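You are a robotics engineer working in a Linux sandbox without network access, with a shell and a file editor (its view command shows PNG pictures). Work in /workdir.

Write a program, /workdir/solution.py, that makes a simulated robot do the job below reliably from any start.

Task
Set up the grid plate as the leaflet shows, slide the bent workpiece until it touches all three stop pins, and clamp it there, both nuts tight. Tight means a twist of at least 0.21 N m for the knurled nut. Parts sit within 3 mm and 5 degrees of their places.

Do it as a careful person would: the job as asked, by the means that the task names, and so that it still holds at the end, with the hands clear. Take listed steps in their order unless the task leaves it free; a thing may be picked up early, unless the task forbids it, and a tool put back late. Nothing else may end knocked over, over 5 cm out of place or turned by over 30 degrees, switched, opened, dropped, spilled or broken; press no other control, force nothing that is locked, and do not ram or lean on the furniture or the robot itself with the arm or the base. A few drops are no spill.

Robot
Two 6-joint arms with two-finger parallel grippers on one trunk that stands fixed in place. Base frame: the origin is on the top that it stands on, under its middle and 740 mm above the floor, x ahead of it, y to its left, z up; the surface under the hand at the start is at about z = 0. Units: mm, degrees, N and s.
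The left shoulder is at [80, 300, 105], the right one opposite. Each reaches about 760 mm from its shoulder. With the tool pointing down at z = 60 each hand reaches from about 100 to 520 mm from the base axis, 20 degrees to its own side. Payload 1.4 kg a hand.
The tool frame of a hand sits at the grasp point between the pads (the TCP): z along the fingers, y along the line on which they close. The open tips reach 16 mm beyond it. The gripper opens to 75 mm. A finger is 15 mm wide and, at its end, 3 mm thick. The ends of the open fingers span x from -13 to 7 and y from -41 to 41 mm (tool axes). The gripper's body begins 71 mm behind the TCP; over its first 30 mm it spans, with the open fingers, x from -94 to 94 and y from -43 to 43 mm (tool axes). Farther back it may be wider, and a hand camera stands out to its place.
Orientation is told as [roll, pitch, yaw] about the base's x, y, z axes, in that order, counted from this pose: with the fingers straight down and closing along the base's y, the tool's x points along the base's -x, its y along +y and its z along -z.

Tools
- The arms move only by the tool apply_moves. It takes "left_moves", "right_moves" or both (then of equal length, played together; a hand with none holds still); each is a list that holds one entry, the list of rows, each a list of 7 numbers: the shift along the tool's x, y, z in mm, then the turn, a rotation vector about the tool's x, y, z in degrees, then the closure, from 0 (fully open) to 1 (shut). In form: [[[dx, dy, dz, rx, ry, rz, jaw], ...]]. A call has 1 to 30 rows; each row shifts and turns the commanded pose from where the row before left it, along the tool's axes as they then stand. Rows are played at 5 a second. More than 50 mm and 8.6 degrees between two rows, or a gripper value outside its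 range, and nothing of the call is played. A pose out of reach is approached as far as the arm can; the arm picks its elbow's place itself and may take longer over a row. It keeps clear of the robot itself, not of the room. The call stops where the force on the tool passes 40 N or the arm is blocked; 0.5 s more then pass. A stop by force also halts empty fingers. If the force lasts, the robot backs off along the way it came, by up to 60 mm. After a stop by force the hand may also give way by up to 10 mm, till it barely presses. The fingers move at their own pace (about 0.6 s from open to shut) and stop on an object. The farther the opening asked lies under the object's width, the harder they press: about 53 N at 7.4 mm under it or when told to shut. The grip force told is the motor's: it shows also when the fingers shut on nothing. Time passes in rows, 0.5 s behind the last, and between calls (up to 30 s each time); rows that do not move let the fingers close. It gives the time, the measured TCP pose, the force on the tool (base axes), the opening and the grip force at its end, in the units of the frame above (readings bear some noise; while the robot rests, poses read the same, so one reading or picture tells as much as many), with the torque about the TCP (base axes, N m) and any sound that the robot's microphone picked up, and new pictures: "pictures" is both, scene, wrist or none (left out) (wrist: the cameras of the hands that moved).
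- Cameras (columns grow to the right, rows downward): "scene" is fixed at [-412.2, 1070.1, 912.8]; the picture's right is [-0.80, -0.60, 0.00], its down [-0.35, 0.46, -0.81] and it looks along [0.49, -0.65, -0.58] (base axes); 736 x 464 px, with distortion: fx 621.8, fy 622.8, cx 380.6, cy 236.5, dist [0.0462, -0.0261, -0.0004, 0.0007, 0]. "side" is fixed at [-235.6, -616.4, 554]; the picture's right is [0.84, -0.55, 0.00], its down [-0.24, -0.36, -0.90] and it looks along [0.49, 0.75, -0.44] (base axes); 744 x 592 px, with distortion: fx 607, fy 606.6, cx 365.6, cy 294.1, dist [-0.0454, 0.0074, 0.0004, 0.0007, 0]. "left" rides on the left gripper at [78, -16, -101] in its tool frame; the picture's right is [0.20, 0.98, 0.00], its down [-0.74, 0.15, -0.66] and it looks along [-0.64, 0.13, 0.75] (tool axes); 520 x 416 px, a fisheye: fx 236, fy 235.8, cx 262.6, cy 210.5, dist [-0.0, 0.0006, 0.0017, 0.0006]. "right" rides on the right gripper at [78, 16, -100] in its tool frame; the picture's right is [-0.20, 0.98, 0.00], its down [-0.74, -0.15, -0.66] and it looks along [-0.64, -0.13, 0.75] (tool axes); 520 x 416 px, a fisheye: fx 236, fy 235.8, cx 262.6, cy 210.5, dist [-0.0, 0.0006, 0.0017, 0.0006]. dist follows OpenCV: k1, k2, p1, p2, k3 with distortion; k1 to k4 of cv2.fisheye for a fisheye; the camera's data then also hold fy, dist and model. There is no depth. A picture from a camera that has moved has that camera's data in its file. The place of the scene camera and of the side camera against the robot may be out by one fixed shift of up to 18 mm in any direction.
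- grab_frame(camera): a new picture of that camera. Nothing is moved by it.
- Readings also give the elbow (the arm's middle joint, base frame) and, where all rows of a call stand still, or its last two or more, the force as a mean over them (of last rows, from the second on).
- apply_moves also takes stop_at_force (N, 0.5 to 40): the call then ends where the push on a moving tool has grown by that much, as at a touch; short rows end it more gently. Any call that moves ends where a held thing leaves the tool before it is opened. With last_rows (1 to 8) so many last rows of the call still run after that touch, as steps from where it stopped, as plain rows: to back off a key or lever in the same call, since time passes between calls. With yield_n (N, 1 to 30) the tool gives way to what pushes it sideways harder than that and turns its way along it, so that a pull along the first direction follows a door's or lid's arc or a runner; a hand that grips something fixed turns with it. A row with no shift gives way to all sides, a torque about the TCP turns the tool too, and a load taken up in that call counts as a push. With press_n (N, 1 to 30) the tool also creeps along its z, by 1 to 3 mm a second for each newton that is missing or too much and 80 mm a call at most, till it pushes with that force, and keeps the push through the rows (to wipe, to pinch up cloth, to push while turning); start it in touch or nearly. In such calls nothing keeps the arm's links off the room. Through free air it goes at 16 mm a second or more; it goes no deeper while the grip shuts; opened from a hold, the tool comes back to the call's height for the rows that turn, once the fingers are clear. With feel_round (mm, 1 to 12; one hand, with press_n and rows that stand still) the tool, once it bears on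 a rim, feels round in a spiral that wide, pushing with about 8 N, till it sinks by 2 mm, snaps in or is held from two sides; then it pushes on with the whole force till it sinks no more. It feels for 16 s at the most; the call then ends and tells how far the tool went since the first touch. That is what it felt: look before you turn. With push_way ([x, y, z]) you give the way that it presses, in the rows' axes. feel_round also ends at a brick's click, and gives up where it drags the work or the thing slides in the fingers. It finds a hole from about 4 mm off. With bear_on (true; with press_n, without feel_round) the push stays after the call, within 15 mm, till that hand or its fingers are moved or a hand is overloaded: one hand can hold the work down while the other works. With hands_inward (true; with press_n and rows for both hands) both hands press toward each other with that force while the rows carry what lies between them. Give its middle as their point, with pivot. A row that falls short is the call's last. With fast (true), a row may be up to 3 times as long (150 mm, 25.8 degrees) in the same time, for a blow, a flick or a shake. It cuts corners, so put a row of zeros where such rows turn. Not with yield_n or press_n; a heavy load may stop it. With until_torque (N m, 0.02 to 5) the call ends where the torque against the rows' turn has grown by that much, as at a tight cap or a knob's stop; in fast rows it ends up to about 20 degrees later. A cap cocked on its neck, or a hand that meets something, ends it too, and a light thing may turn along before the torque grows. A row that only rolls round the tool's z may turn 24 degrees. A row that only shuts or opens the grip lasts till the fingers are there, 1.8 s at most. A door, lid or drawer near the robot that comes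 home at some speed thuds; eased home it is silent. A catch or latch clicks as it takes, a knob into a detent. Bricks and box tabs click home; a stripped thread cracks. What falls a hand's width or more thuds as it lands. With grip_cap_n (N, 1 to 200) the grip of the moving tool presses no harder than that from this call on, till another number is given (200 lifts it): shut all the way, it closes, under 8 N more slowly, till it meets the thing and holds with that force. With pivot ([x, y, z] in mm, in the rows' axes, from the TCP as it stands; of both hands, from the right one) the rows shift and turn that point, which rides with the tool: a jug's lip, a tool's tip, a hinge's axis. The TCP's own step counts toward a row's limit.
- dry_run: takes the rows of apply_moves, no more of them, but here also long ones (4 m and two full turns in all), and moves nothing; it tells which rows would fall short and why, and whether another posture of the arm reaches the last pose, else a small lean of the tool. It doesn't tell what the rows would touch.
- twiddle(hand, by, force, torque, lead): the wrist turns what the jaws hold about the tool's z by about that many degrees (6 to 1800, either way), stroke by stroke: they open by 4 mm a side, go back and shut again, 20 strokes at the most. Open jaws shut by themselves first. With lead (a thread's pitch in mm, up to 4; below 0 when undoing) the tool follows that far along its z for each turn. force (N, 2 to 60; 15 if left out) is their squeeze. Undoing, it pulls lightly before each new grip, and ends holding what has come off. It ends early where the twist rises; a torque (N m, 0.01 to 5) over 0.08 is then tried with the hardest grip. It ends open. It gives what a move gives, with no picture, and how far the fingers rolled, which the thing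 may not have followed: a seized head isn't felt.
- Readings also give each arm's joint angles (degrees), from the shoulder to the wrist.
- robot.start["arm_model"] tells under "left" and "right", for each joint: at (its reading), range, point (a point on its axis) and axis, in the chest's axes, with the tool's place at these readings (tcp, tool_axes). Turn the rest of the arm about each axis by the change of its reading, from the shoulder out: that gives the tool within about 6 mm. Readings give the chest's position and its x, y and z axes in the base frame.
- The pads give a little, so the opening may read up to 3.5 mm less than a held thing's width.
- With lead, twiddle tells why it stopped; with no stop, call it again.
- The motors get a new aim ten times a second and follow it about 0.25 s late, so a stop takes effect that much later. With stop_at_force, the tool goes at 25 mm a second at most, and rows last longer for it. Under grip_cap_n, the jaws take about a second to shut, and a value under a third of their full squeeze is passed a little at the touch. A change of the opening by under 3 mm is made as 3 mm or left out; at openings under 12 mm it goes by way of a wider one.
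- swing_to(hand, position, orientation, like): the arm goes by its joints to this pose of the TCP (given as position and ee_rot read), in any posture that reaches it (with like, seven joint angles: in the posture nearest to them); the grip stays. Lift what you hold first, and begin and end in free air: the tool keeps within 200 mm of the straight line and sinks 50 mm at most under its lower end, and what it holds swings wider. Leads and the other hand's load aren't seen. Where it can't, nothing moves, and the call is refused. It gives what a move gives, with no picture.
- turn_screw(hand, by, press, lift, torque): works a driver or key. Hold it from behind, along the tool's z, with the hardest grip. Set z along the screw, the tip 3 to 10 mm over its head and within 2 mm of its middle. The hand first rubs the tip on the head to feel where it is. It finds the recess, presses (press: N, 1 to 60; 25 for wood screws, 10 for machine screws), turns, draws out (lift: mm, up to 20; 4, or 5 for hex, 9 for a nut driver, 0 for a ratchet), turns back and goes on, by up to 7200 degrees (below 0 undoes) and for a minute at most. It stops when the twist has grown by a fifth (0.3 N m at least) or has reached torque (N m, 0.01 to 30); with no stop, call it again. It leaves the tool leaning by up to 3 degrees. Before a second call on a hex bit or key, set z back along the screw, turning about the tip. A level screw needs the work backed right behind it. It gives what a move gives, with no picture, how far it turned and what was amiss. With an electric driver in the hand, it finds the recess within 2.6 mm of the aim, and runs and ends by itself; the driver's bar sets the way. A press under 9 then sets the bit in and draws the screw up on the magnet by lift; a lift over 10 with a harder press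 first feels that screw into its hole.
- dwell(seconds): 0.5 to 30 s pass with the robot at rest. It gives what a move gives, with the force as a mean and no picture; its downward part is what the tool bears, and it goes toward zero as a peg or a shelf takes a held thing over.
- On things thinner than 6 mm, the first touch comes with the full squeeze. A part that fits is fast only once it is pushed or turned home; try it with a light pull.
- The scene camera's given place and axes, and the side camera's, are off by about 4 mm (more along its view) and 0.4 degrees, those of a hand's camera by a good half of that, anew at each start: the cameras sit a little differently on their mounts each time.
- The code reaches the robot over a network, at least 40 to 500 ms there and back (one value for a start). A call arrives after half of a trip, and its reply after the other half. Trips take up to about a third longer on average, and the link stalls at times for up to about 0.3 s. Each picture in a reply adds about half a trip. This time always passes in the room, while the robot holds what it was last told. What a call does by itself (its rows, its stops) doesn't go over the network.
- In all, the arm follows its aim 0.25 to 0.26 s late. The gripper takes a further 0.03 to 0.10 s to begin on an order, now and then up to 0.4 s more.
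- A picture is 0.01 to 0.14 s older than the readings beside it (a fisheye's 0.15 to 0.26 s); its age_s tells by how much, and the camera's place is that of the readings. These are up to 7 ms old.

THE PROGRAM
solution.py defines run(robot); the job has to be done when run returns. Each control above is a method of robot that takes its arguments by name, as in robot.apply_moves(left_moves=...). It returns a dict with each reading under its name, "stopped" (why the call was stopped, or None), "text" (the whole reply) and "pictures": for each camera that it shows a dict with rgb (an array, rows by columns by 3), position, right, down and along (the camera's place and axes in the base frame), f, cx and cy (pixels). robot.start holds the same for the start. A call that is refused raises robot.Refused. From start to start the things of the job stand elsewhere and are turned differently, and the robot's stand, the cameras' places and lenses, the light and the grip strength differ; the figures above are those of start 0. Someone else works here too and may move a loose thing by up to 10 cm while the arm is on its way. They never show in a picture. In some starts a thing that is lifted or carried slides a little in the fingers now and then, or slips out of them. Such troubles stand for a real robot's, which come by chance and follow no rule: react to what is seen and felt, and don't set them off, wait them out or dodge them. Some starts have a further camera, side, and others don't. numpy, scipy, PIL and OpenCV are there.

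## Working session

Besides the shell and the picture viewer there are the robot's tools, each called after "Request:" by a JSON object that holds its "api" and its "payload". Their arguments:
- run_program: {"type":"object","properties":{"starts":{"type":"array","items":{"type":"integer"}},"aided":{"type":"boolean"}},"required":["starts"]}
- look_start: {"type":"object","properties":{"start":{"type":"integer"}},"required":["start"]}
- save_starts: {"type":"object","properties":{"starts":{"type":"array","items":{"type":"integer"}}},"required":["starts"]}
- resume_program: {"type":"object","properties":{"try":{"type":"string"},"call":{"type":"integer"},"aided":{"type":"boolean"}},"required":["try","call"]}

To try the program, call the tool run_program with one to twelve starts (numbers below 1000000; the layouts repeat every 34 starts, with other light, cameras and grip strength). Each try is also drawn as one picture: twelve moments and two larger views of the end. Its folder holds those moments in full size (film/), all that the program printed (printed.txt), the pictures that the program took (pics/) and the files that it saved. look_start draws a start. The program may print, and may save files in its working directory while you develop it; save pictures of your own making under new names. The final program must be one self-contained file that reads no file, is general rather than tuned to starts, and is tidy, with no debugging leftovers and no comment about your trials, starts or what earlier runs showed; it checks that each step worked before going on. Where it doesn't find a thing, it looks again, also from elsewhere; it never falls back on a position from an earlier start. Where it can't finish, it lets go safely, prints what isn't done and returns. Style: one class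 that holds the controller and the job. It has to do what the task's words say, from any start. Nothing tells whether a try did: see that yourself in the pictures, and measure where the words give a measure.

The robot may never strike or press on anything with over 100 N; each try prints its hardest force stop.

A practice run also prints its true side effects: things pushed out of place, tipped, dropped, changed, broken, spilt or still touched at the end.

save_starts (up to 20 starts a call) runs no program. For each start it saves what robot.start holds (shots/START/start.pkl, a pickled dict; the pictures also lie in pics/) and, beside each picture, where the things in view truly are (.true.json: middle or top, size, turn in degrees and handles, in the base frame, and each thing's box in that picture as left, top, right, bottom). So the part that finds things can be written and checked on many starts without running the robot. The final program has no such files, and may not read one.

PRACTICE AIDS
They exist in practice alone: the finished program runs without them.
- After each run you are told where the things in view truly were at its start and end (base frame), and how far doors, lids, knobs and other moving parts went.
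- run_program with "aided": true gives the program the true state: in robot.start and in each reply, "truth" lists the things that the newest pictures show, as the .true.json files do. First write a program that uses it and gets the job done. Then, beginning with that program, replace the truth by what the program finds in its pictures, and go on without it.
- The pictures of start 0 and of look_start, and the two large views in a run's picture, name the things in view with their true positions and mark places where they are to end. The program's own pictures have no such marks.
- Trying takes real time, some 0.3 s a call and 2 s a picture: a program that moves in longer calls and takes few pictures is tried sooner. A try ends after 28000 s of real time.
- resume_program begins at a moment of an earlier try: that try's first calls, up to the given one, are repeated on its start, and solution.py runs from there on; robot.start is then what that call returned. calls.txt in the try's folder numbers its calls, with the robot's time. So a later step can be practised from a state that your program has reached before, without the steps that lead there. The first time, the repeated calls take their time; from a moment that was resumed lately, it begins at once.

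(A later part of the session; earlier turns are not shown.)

View /workdir/tmp/a.png

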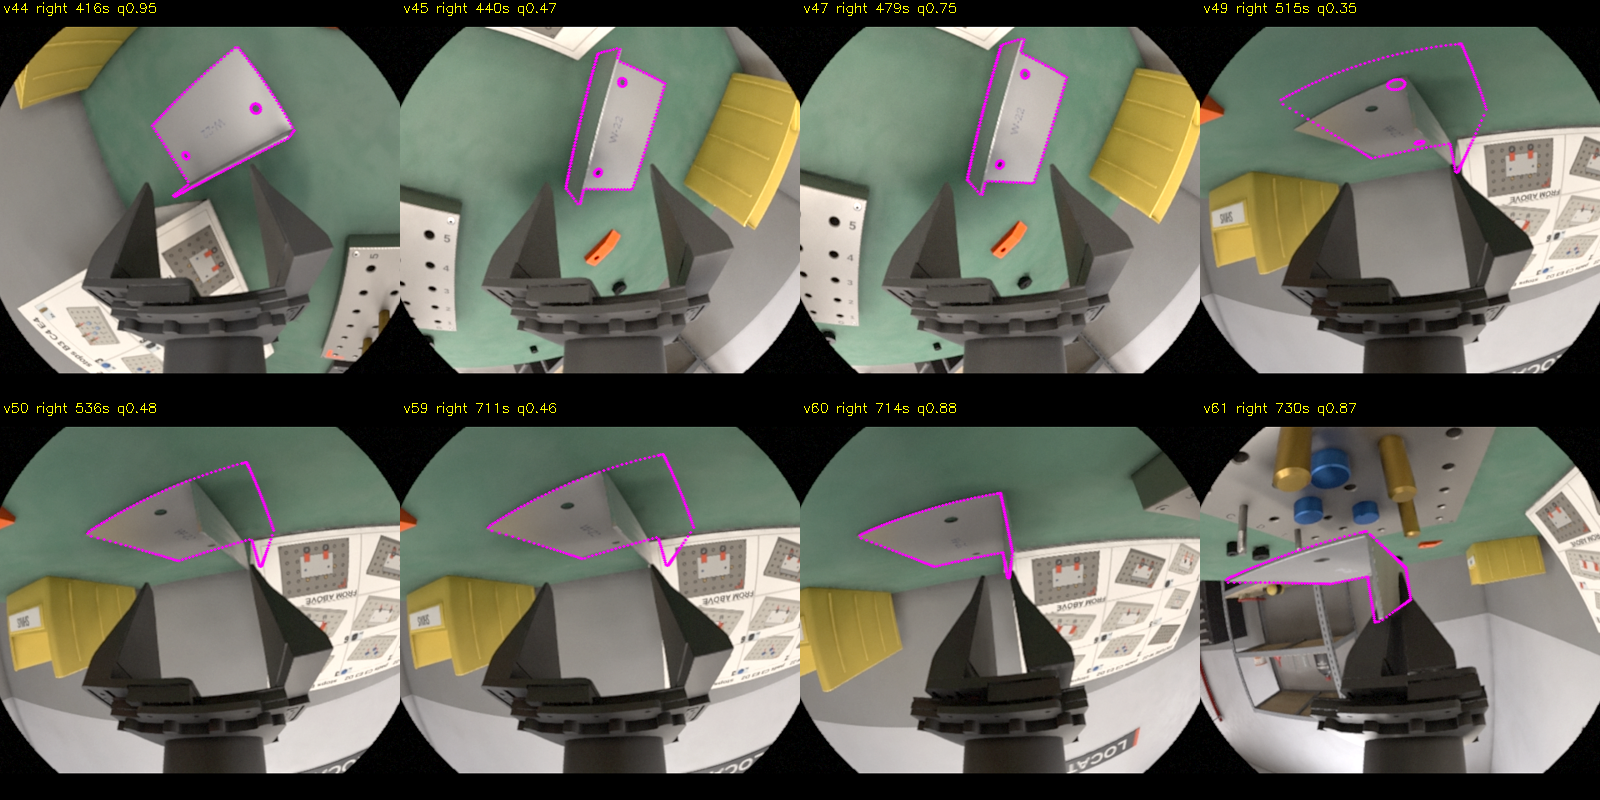

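```bash
cd /workdir && sed -n 1,150p src/b_tparts.py
```

```text
def lathe(*profile, sides=24):
    """The corners of a turned piece from its (radius, height) pairs."""
    circle = turn(Z, np.arange(sides) * 360 / sides)[:, :, 0]
    return np.vstack([circle * radius + height * Z for radius, height in profile])


def ramp(value, low, high):
    return np.clip((value - low) / (high - low), 0, 1)


def tint(view, colour):
    """How well each pixel of a picture shows a colour, from 0 to 1."""
    if colour not in view.tints:
        red, blue = view.hue[..., 0], view.hue[..., 1]
        plain = ramp(np.hypot(red - MAT_HUE[0], blue - MAT_HUE[1]), 0.12, 0.24) * ramp(np.hypot(red, blue), 0.34, 0.24)
        shade = cv2.GaussianBlur(view.light, (0, 0), 0.7) - view.mat_light
        view.tints[colour] = {
            "blue": lambda: ramp(blue - red, 0.4, 0.7) * ramp(blue, 0.05, 0.25),
            "brass": lambda: ramp(blue, -0.32, -0.55) * ramp(red + 0.2 * blue, 0.35, 0.2),
            "orange": lambda: ramp(red + 0.2 * blue, 0.25, 0.5),
            "black": lambda: np.maximum(plain * ramp(shade, 0.5, 0.2), ramp(shade, -0.55, -0.9) * ramp(np.hypot(red, blue), 0.5, 0.35)),
            "steel": lambda: plain,
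            "white": lambda: plain * ramp(shade, 0.3, 0.7),
            "mat": lambda: cv2.erode(view.mat.view(np.uint8), np.ones((2, 2))),
            "any": lambda: ramp(np.hypot(red - MAT_HUE[0], blue - MAT_HUE[1]), 0.12, 0.24),
        }[colour]().astype(np.float32)
    return view.tints[colour]


def grasp_table(closing, headings, anchors, depths, contact):
    """Tool poses in a part's frame that close on its contact points, and their costs."""
    rotations = (turn(closing, np.arange(-180, 180, 7.5))[:, None] @ turn(Z, headings) @ DOWN).reshape(-1, 3, 3)
    tools = np.concatenate([pose(rotations, anchor - rotations @ [1 - depth / 4, 0, 16 - depth])
                            for anchor in np.array(anchors, float) for depth in depths])
    x, _, z = np.moveaxis(place(np.linalg.inv(tools), np.array(contact, float)), -1, 0)
    front, back, _ = finger_slice(16 - z)
    held = (z < 15) & (z > -14) & (x < front - 1) & (x > back + 1)
    length = np.sqrt(12 * sum(np.ma.array(v, mask=~held).var(1).filled(0) for v in (x, z)))
    bite = np.max(np.where(held, 16 - z, 0), 1)
    good = length > 5
    return tools[good], 8 / length[good] + 8 / bite[good]


def part_kind(name, pieces, bores, width, grasps, stances, closing=None):
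    """A kind of part: its convex pieces with their colours, its bores (x, y, top, radius), how it is gripped,
    and how it can lie on the bench (turn, cost of leaving it so). Turned parts have no closing way of their own."""
    corners, solids, balls = np.vstack([points for _, points in pieces]), [], []
    for _, points in pieces:
        low, high = points.min(0), points.max(0)
        half, radius = (high - low) / 2, 0.0
        if closing is None:
            half, radius = half * Z, half[0]
        solids.append(solid(pose(position=(low + high) / 2), half, radius))
        rim = [np.linspace(a, b, int((b - a) / 18) + 2) for a, b in zip(low, high)]
        balls += [(x, y, z, 1) for x in rim[0] for y in rim[1] for z in rim[2]]
    stances = [(pose(rotation, -(corners @ rotation.T)[:, 2].min() * Z), cost) for rotation, cost in stances]
    return Record(name=name, pieces=pieces, bores=bores, width=width, grasps=grasps[0], grasp_costs=grasps[1],
                  stances=stances, closing=closing, corners=corners, solids=solids, balls=np.array(balls),
                  hand=hand_balls(width + JAW_ROOM, width), colour=pieces[0][0], size=np.linalg.norm(np.ptp(corners, axis=0)),
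                  anchor=grasps[0][:, :3, 3].mean(0), middle=(pieces[0][1].min(0) + pieces[0][1].max(0)) / 2,
                  spins=pose(turn(Z, np.arange(0, 360, 15 if closing is None else 360))))


def round_grasps(low, high, heights):
    return grasp_table(Y, [0], np.outer(heights, Z), (4, 6, 9, 12), np.outer(np.arange(low, high + 0.1), Z))


UPRIGHT, FLIPPED, LYING = turn(Y, [0, 180, 90])
PEG = lathe((3.8, 0), (4.8, 1), (4.8, PEG_LENGTH))
STRAP_SIDE = ((-12.8, 0), (-12.8, 9.85), (24, 9.85), (45.4, 4.1), (45.4, 0))
PAD = part_kind("pad", [("blue", lathe((12.8, 14), (12.8, 28.1), (11.9, 29))), ("any", PEG)], [], 26,
                round_grasps(14, 28, (19, 21.5, 24)), [(UPRIGHT, 4), (FLIPPED, 0), (LYING, 1)])
PIN = part_kind("pin", [("brass", lathe((7.85, 14), (7.85, 54.4), (6.3, 56))), ("brass", PEG)], [], 16,
                round_grasps(14, 54, (20, 29, 38, 47)), [(UPRIGHT, 12), (LYING, 3)])
SLEEVE = part_kind("sleeve", [("black", lathe((8.7, 0), (9.45, 0.7), (9.45, 16.3), (8.7, 17)))], [(0, 0, 17, 4.8)], 18.7,
                   round_grasps(1, 16, (7, 10)), [(UPRIGHT, 0), (LYING, 6)])
NUT = part_kind("nut", [("black", lathe((14.7, 5), (14.7, 17))), ("black", lathe((8, 0), (8, 5)))], [(0, 0, 17, 4.2)], 29.5,
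                round_grasps(5, 17, (11,)), [(UPRIGHT, 0), (FLIPPED, 0), (LYING, 3)])
STRAP = part_kind("strap", [("orange", np.array([[x, y, z] for x in (-10.75, 10.75) for y, z in STRAP_SIDE]))], [(0, 0, 9.85, 4.65)], 22,
                  grasp_table(X, [90, -90], [(0, 3, 5)], (2, 3, 4.5, 7),
                              [(0, y, z) for y in range(-12, 23, 2) for z in range(1, 10, 2)]),
                  [(UPRIGHT, 0), (FLIPPED, 0), (turn(X, 90), 6)], X)
WORKPIECE = part_kind("workpiece", [("steel", box((-70, -45, 0), (70, 45, 2))), ("steel", box((-70, 43, 0), (70, 45, 34)))],
                      [(-50, 12, 2, 4.5), (50, 12, 2, 4.5)], 2,
                      grasp_table(Y, [0, 180], [(0, 44, 22)], (6, 11), [(x, 44, z) for x in range(-24, 25, 3) for z in range(4, 35, 3)]),
                      [(UPRIGHT, 0)], Y)


PINCHES = (turn(Z, np.arange(0, 360, 10))[:, None, None] @ turn(X, np.arange(-24, 25, 12))[:, None]
           @ turn(Y, np.arange(-62, 41, 6)) @ DOWN).reshape(-1, 3, 3)
KINDS = (WORKPIECE, PAD, PIN, STRAP, NUT, SLEEVE)


def new_part(kind, at, score):
    """A part: its pose, how well it was recognised, its failed grasps, its pose in a hand, that hand's pose
    as it took it, and its entry in the fixture."""
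    return Record(kind=kind, at=at, score=score, tries=0, grip=None, source=None, home=None)


def alike(kind):
    return [other for other in KINDS if other.colour == kind.colour]


def twist(kind, a, b):
    """The angle between two poses of a part, as far as it can be told."""
    if kind.closing is not None:
        return np.linalg.norm(as_change(np.linalg.inv(a) @ b)[3:])
    along = a[:3, 2] @ b[:3, 2]
    return np.degrees(np.arccos(np.clip(abs(along) if kind is SLEEVE else along, -1, 1)))


def distinct(guesses, angle, count):
    """The first few guesses that differ in kind or by more than an angle."""
    out = []
    for guess in guesses:
        if len(out) == count or guess.score < 0.05:
            break
        if all(guess.kind is not other.kind or twist(guess.kind, guess.at, other.at) > angle for other in out):
            out.append(guess)
    return out


def leans(part):
    return max(part.at[2, :3] @ stance[2, :3] for stance, _ in part.kind.stances) < 0.99 and (
        part.kind.closing is not None or 0.14 < abs(part.at[2, 2]) < 0.99)


def resting_spread(part, spread, height=2):
    """How far a part that rests on something may be from its pose: shifts and turns."""
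    even = part.kind.closing is None and abs(part.at[2, 2]) > 0.9
    return [spread, spread, height, 0.7, 0.7, 1 if even else 2 * spread]


def grounded(view, part, at):
    """A pose of a part, moved along the line of sight till it is as low as the part stands."""
    sight = place(at, part.kind.middle) - view.camera[:3, 3]
    rise = place(part.at, part.kind.corners)[:, 2].min() - place(at, part.kind.corners)[:, 2].min()
    return shifted(at, sight * rise / sight[2])


def way_up(view, nut, at):
    """A standing nut's true pose. Its outline is the same either way up, but a collar on top lifts its dark bore."""
    def brightness(at):
        upright = at[2, 2] > 0
        return sample(view.light, project(view, place(at, lathe((2.2, 17 * upright))))).mean() - 0.2 * upright

    return min((at, grounded(view, nut, at @ pose(FLIPPED, 22 * Z))), key=brightness)
```

```bash
cd /workdir && ls && wc -l src/*.py && cat src/b_vjob.py
```

```text
build.py
dev_edit.py
dev_log.py
dev_off.py
dev_run.py
dev_undo.py
dev_util.py
exp1.py
exp10.py
exp11.py
exp12.py
exp13.py
exp14.py
exp2.py
exp3.py
exp4.py
exp5.py
exp6.py
exp7.py
exp8.py
exp9.py
exp9_data.py
exp_base.py
exp_cal.py
kin.py
lg.sh
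lint.py
mk_resume.py
pics
runs
shots
show.py
show2.py
solution.py
src
st.sh
start0
t_all.py
t_all2.py
t_body.py
t_cal.py
t_chk.py
t_close.py
t_close2.py
t_col.py
t_dim.py
t_drag.py
t_edge.py
t_fing.py
t_fing2.py
t_flip.py
t_flip2.py
t_flip3.py
t_flip4.py
t_gap.py
t_geo.py
t_grip.py
t_held.py
t_holes.py
t_id.py
t_insp.py
t_lag.py
t_lag2.py
t_lay.py
t_leaf.py
t_lock.py
t_map.py
t_maps.py
t_model.py
t_model2.py
t_model3.py
t_model4.py
t_model5.py
t_motor.py
t_near.py
t_near2.py
t_near3.py
t_plan.py
t_plates.py
t_pnp.py
t_prof.py
t_rack.py
t_recal.py
t_recal2.py
t_rob.py
t_rough.py
t_route.py
t_self.py
t_self2.py
t_self3.py
t_self4.py
t_shape.py
t_shape2.py
t_steps.py
t_survey.py
t_track.py
t_why.py
t_wp.py
t_wp2.py
tmp
   189 src/a_geo.py
   251 src/b_see.py
   302 src/b_tparts.py
   135 src/b_umap.py
    11 src/b_vjob.py
   135 src/c_arm.py
   111 src/d_cal.py
   159 src/e_plan.py
   126 src/f_find.py
   148 src/f_grasp.py
   327 src/g_act.py
   231 src/h_job.py
     4 src/z_run.py
  2129 total


# The leaflet: each part, the hole that it goes to, and its place from there in the plate's frame.
FIXTURE = [Record(kind=kind, hole=hole, at=pose(position=GRID[hole] + offset)) for kind, holes, offset in (
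    (PAD, ("C3", "E3", "D2"), (0, 0, -PEG_LENGTH)), (PIN, ("B3", "C4", "E4"), (0, 0, -PEG_LENGTH)),
    (WORKPIECE, ("D3",), (-2, -13, 15)), (SLEEVE, STUDS, (0, 0, 0)), (STRAP, STUDS, (0, 0, 17)),
    (NUT, STUDS, (0, 0, 27))) for hole in holes]
OFF_THE_PINS, TOUCH, DRAG = np.array([8.0, -9, 0]), 0.5, 75.0
THREAD_PITCH, THREAD_LENGTH = 1.25, 7.5
# The last joint is a spring: trailing its aim by TIGHT_LAG it twists with about 0.45 N m, by LEAST_LAG with 0.3 N m.
TIGHT_LAG, LEAST_LAG = 3.5, 2.5
```

```bash
cd /workdir && cat src/g_act.py
```

```text
    # ---- Close looks

    def unhidden(self, view, part=None):
        """A picture without what the parts hide. Given a part, all that stands in front of it is left out."""
        eye = view.camera[:3, 3]
        reach = np.inf if part is None else np.linalg.norm(middle(part) - eye)
        before = [other for other in self.parts if other is not part and np.linalg.norm(middle(other) - eye) < reach]
        hidden = cover(view, [piece for other in before for piece in part_pieces(other)], 2)
        if part is not None:
            walls = [shape for shape in self.rack + [self.plate_solid()] if middle(part)[2] < shape.at[2, 3] + shape.half[2]]
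            hidden |= shade_of(view, walls, reach)
        return masked(view, hidden)

    def refit(self, view, part, frame, spread, moves=()):
        """Corrects a part's pose from a picture, if it is about where it was taken to be, or where one of some moves
        in a frame would have put it."""
        view = self.unhidden(view, part)
        trials = [(part.at, reaches, 0) for reaches in (REACHES[-4:], REACHES[-6:], REACHES)]
        trials += [(frame @ move @ np.linalg.inv(frame) @ part.at, REACHES[-6:], 0.05 + 0.3 * abs(move[0, 2])) for move in moves]
        best, found = 0.7 if part.kind is WORKPIECE else 0.5, False
        for guess, reaches, handicap in trials:
            fit = fit_outline([view], part.kind, guess, frame, spread, reaches)
            merit = fit.quality - handicap - 0.008 * bool(moves) * np.sum((fit.change[:6] / spread) ** 2)
            if merit > max(best + 0.02, 0.68 * bool(handicap)):
                best, found, part.at = merit, True, fit.at
            if best > 0.83:
                break
        return found

    def refit_resting(self, view, part, spread):
        return self.refit(view, part, pose(position=middle(part)), resting_spread(part, spread))

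    def refit_held(self, view, part):
        """Finds where a part lies in the fingers; it may have slid down or swivelled."""
        tool = self.tool(view.arm)
        part.at = tool @ part.grip
        slips = [pose(turn(Y, angle), -slide * tool[2, :3] * (X + Z)) for angle in (0, 15, -15, 30, -30) for slide in range(0, 25, 6)]
        self.refit(view, part, tool, [2.5, 0.5, 1.5, 1.5, 3, 1.5], slips[1:])
        part.grip = np.linalg.inv(tool) @ part.at

    def plate_in(self, view):
        """The plate's pose as one picture has it, which cancels what is left of the arm's errors there.
        If much is left, the picture is also used for the calibration."""
        fix = find_holes(self.unhidden(view), np.linalg.inv(self.plate) @ view.camera, 0.6)
        if fix is None:
            return self.plate
        seen = np.linalg.inv(fix.camera) @ pose(position=HOLE_DEPTH_SEEN * Z)
        if len(fix.holes) > 6 and np.linalg.norm((view.camera @ seen - self.plate)[:3, 3]) > 4.5:
            self.add_sighting(view, fix)
        return view.camera @ seen

    def identify(self, views, part):
        """The kinds and poses that fit near pictures of a part, best first, with scores up to 1."""
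        open_views, out = [self.unhidden(view, part) for view in views], []
        bare = [self.bare(view, part) for view in open_views]
        steel = part.kind is WORKPIECE

        def rated(guess, used, spread):
            frame = pose(position=middle(guess))
            fit = fit_outline(open_views[used], guess.kind, guess.at, frame, spread, REACHES if steel else (7, 5, 3, 2, 2))
            coloured = match(bare[used], guess.kind, place(fit.at, guess.kind.middle), [fit.at], 1)[0][0]
            return fit.quality if steel else 0.6 * fit.quality + 0.4 * coloured, fit.at

        for leaning in (False, True):
            ranked = list(self.explain(bare, alike(part.kind), middle(part), leaning))
            standing = distinct([guess for guess in ranked if guess.at[2, 2] > 0.99], 180, 2)
            guesses = list(dict.fromkeys(distinct(ranked, 35, 4) + standing))
            if steel:
                around = dots((-20, 0, 20), (-20, 0, 20)) if leaning else dots([0], [0])
                guesses += [new_part(WORKPIECE, part.at @ pose(turn(Z, yaw), at), 0) for at in around for yaw in (0, 14, -14)]
            for guess in guesses:
                if leans(guess):
                    guess.at = rated(guess, slice(None), [4, 4, 4, 10, 10, 10])[1]
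                fits = [rated(guess, slice(k, k + 1), resting_spread(guess, 4 + 4 * steel)) for k in range(len(views))]
                unlikely = 0.05 * leans(guess) + 0.05 * (guess.at[2, 2] < -0.9 and guess.kind is not PAD)
                at = fits[0][1] if leans(guess) else grounded(views[0], guess, fits[0][1])
                if guess.kind is NUT and abs(at[2, 2]) > 0.99:
                    at = way_up(views[0], guess, at)
                out.append(new_part(guess.kind, at, np.mean([score for score, _ in fits]) - unlikely))
            out.sort(key=lambda guess: -guess.score)
            if out and out[0].score > (0.8 if steel else 0.7):
                break
        return distinct(out, 20, 2)

    def inspect(self, part):
        """Looks at a resting part from near by and follows it if it was moved. It is forgotten if it is not found."""
        for _ in range(3):
            views, guesses, least = [], [], {"black": 0.52, "steel": 0.7}.get(part.kind.colour, 0.4)
            for slant in (12, 36) if part.kind is WORKPIECE else (36, 64):
                view = self.look_from(slant, middle(part), (160, 200, 260, 340), views)
                if view is None:
                    break
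                views.append(view)
                guesses = self.identify(views, part)
                scores = [guess.score for guess in guesses] + [0, 0]
                if scores[0] < 0.25 or scores[0] > max(0.62, least + 0.1, scores[1] + 0.11) and not leans(guesses[0]):
                    break
            if guesses and guesses[0].score > least:
                part.kind, part.at, part.score = guesses[0].kind, guesses[0].at, guesses[0].score
                self.map_around(views, middle(part))
                return True
            moved = self.recognise(views, [part.kind], cells_near(middle(part), 150), part) if views else []
            moved = [guess for guess in moved if guess.score > 0.25 and np.linalg.norm(middle(guess) - middle(part)) > 8]
            if not moved:
                break
            part.kind, part.at = moved[0].kind, moved[0].at
        self.forget(part)
        return False

    def on_plate(self, part):
        return gap(self.plate_solid(), middle(part)[None] * (X + Y))[0] < 0

    def forget(self, part):
        self.parts.remove(part)
        self.missed[part.kind] = middle(part) * (X + Y)

    def survey(self):
        """Pictures of the whole bench from both hands."""
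        views = []
        for arm in self.arms:
            self.set_jaw(arm, 75, 0)
            views += [self.look(arm) for q in SURVEY if self.travel(arm, mirrored(arm.side, q) + arm.errors[:6])]
        return views

    def take_stock(self, views):
        """Maps the bench anew, with all the loose parts on it."""
        self.parts = [part for part in self.parts if part.home]
        self.map_bench(views)
        self.parts += self.recognise(views, KINDS)
        self.map_clutter()

    def candidates(self, kind):
        """Things that may be loose parts of a kind: known ones, then ones near where it was lost, then ones anywhere."""
        def known():
            loose = [part for part in self.parts if not part.home and part.kind in alike(kind)]
            return sorted(loose, key=lambda part: (part.tries + (part.kind is not kind), not self.on_plate(part), -part.score))

        def around(point, distances, looks):
            views = []
            for _ in range(looks):
                views += filter(None, [self.look_from(10, point, distances, views)])
                for part in self.recognise(views, [kind], cells_near(point, 260))[:3] if views else ():
                    self.parts.append(part)
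                    yield part

        yield from known()
        if kind in self.missed:
            yield from around(self.missed[kind], (250, 320), 3)
        self.take_stock([self.develop(view) for view in self.survey()])
        yield from known()
        for _, point, _ in islands(opened(self.ground & ~self.clear & ~self.known, 4)):
            yield from around(point, (200, 280), 1)
        for point in dots((160, 420), (0, 280, -280, 560, -560)):
            yield from around(point, (280, 360), 1)

    # ---- Handling

    def attempt(self, action, part, step):
        """Does a planned step. If it fails, steps like it count as costlier from then on."""
        if step and not action(part, step):
            step.arm.failures.append(step.tool)
            return False
        return bool(step)

    def grasp(self, part, step):
        """Shuts the fingers on a part. Tells whether they have it."""
        arm, kind = step.arm, part.kind
        self.set_jaw(arm, (step.width or kind.width) + JAW_ROOM, 0)
        if not self.travel(arm, self.solve(arm, hover(step.tool))):
            return False
        before = part.at
        if not self.refit_resting(self.develop(self.look(arm)), part, 1.5):
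            return False
        tool = part.at @ np.linalg.inv(before) @ step.tool
        if np.linalg.norm((tool - step.tool)[:3, 3]) > 8:
            return False
        if self.glide(arm, tool @ pose(position=-4 * Z), 9):
            self.glide(arm, hover(self.tool(arm)), 8)
            return False
        self.settle(arm, tool, within=0.9, tries=3)
        self.set_jaw(arm, 0, 4)
        if not self.holds(arm, kind) and (arm.width < 4 or kind is WORKPIECE):
            self.let_go(arm, step.width or kind.width)
            return False
        part.grip, part.source, arm.held = np.linalg.inv(self.tool(arm)) @ part.at, tool, part
        if self.holds(arm, kind) and step.width is None:
            anchor = place(np.linalg.inv(part.at), tool[:3, 3]) * (Z if kind.closing is None else 1)
            part.grip = squared(kind, part.grip, anchor)
        return True

    def holds(self, arm, kind):
        """Whether the fingers stand as they do with a part squarely between them."""
        return abs(arm.width + 1.2 - kind.width) < 2.6 and arm.width > EMPTY

    def unhand(self, arm):
        if arm.held:
            arm.held.at = self.tool(arm) @ arm.held.grip
            arm.held.grip = arm.held = None

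    def let_go(self, arm, width=0):
        """Opens the fingers beyond a width, or beyond where they stand, and backs away."""
        self.unhand(arm)
        self.set_jaw(arm, max(width, arm.width + 1) + JAW_ROOM - 4, 3)
        self.glide(arm, hover(self.tool(arm)), 8)

    def tool_for(self, part, at, near):
        """The tool's pose, closest to a given one, that holds a part at a pose."""
        spin = 0
        if part.kind.closing is None:
            local = np.linalg.inv(at) @ near @ part.grip
            spin = np.degrees(np.arctan2(local[1, 0] - local[0, 1], local[0, 0] + local[1, 1]))
        return at @ pose(turn(Z, spin)) @ np.linalg.inv(part.grip)

    def put(self, part, step):
        """Carries the part in the hand to a stop and sets it down, still held. Tells whether that worked."""
        arm, stop, grip = step.arm, step.stop, part.grip
        arrived = self.travel(arm, self.solve(arm, shifted(step.tool, stop.rise * Z)))
        if not arrived:
            self.glide(arm, shifted(self.tool(arm), 30 * Z), 5)
        view = self.develop(self.look(arm))
        at = stop.at if stop.name is None else self.plate_in(view) @ np.linalg.inv(self.plate) @ stop.at
        self.refit_held(view, part)
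        tool = self.tool_for(part, at, step.tool)
        if not arrived or twist(part.kind, grip, part.grip) > 5 or np.linalg.norm((tool - step.tool)[:3, 3]) > 7:
            return False
        if not self.reachable(arm, self.solve(arm, shifted(tool, np.outer((0, stop.rise), Z))), 0).all():
            return False
        if self.sunk(part.kind, stop.at):
            return self.seat(arm, part, tool, self.sunk(part.kind, stop.at))
        self.settle(arm, shifted(tool, (stop.rise - 8) * Z), part.kind.middle @ part.grip[:3, :3].T + part.grip[:3, 3], 1.5, 2)
        return not (self.glide(arm, shifted(tool, 3 * Z), 5) or self.glide(arm, shifted(tool, -2 * Z), 2, False))

    def seat(self, arm, part, tool, depth):
        """Lowers a held part into its hole or over its stud. While it bears on the rim, it is tried farther and farther aside,
        mostly along the camera's line of sight, where the pictures tell least. If it bears too early, it hangs lower.
        A strap is not pushed home, as its nose would drag the workpiece."""
        along = turn(Z, heading(tool[:3, 3] - (tool @ arm.mount)[:3, 3]))
        rim, floor = tool[2, 3] + depth, tool[2, 3] + THREAD_LENGTH * (part.kind is NUT)
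        tries, spacing, push = (22, 0.8, -2) if part.kind is STRAP else (10, 1.5, 3)
        for k in range(tries):
            aim = shifted(tool, along @ (turn(Z, 137.5 * k)[:, 0] * spacing * np.sqrt(k) * [1.25, 0.8, 0]))
            self.glide(arm, shifted(aim, (depth + 5) * Z), 6)
            self.settle(arm, shifted(aim, (depth + 3) * Z), part.grip[:3, 3], 0.5, 2 if k else 4)
            aim[2, 3] = max(self.tool(arm)[2, 3], rim + 3) - 15
            if self.glide(arm, aim, 3, False) or not self.holds(arm, part.kind):
                break
            here = self.tool(arm)
            if here[2, 3] < max(rim - 6, (rim + floor) / 2):
                self.glide(arm, shifted(here, (floor - push - here[2, 3]) * Z), 3, False)
                return True
            if here[2, 3] > rim + 4.5:
                part.grip = shifted(part.grip, (rim - here[2, 3]) * here[2, :3] * (X + Z))
                break
        self.glide(arm, shifted(self.tool(arm), (max(rim - self.tool(arm)[2, 3], 0) + LIFT + 4) * Z), 5)
        return False

    def dropped(self, arm):
        """Whether the part has left the fingers. Then it is lost till it is found again."""
        part = arm.held
        if arm.width > EMPTY:
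            return False
        self.let_go(arm)
        self.forget(part)
        return True

    def set_aside(self, arm):
        """Leaves the part in the hand at a free place near by, from a little above it if the fingers are in the way,
        or else where it was taken."""
        part, here = arm.held, self.tool(arm)[:3, 3]
        near = sorted(self.relays(part), key=lambda stop: np.linalg.norm(stop.at[:3, 3] - here) + 30 * stop.cost)[:80]
        stops = (self.stop(part.kind, shifted(stop.at, height * Z), name=stop.name) for height in (0, 7, 18)
                 for stop in near if not (height and stop.name))
        for _, step in zip(range(4), filter(None, (self.plan(part, stop, arm, False) for stop in stops))):
            if self.attempt(self.put, part, step):
                return self.let_go(arm)
            if self.dropped(arm):
                return None
        self.travel(arm, self.solve(arm, shifted(part.source, 60 * Z)))
        lowest = place(self.tool(arm) @ part.grip, part.kind.corners)[:, 2].min()
        self.glide(arm, shifted(self.tool(arm), -lowest * Z), 4, False, stop_at_force=12)
        return self.let_go(arm)

    def drag(self, piece):
        """Draws the workpiece toward an arm with shut fingers laid behind its flange, for when it is too far to be gripped."""
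        arm = min(self.arms, key=lambda arm: abs(piece.at[1, 3] - 300 * arm.side))
        shapes, toward = self.obstacles(piece), heading([60, 300 * arm.side, 0] - piece.at[:3, 3])
        leans = (turn(Z, toward + np.arange(150, 211, 10))[:, None] @ turn(Y, -np.arange(3, 50, 5)) @ DOWN).reshape(-1, 3, 3)
        spots = np.repeat(dots(np.arange(-56, 57, 8), np.arange(-36, 31, 6)), len(leans), 0)
        tools = pose(np.resize(leans, (len(spots), 3, 3)), place(piece.at, spots + 3 * Z)) @ pose(position=(-6, 0, -16))
        q = self.solve(arm, np.array([tools, shifted(tools, 40 * Z)]))
        good = self.reachable(arm, q, 3).all(0)
        good[good] = self.clearance(arm, q[0, good], hand_balls(0, 0), shapes + part_solids(piece)[1:])[1:].min(0) > 2
        best = np.where(good, tools[:, 2, 2] + np.abs(spots[:, 0]) / 40, np.inf).argmin()
        ways = turn(Z, toward + np.arange(-70, 71, 10))[:, :, 0]
        swept = place(piece.at, WORKPIECE.balls[:, :3]) + ways[:, None, None] * np.linspace(30, DRAG, 5)[:, None, None]
        room = np.min([gap(shape, swept).min((1, 2)) for shape in shapes + MAST + FEET + [self.plate_solid()]], 0)
        along, across, _ = (ways @ piece.at[:3, :3]).T
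        hooked = np.abs(spots[best, 0] + (44 - spots[best, 1]) * along / np.maximum(across, 0.01))
        pull = DRAG * ways[(np.minimum(room, 20) + 30 * ways @ ways[7] - 100 * ramp(hooked, 35, 70)).argmax()]
        self.set_jaw(arm, 0, 0)
        if good.any() and self.travel(arm, q[1, best]):
            self.glide(arm, shifted(tools[best], -5 * Z), 5, False)
            self.glide(arm, shifted(tools[best], pull - 5 * Z), 3, False)
            piece.at = shifted(piece.at, 0.4 * pull)
            self.glide(arm, shifted(self.tool(arm), 60 * Z - 0.15 * pull), 6)

    def carry(self, part, goal):
        """Takes a part to a goal, or to a place from which it can be taken better. Tells whether it is at the goal."""
        take = self.plan(part, goal) or self.plan_pinch(part)
        if take is None and part.kind is WORKPIECE and not self.on_plate(part):
            self.drag(part)
            return False
        if not self.attempt(self.grasp, part, take):
            part.tries += 1
            return False
        arm = take.arm
        self.glide(arm, shifted(self.tool(arm), (take.stop.rise + 3) * Z), 5)
        for _ in range(4):
            step = take.width is None and self.holds(arm, part.kind) and self.plan(part, goal, arm)
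            if self.attempt(self.put, part, step):
                self.let_go(arm)
                return step.stop is goal
            if self.dropped(arm):
                return False
        self.set_aside(arm)
        return False
```

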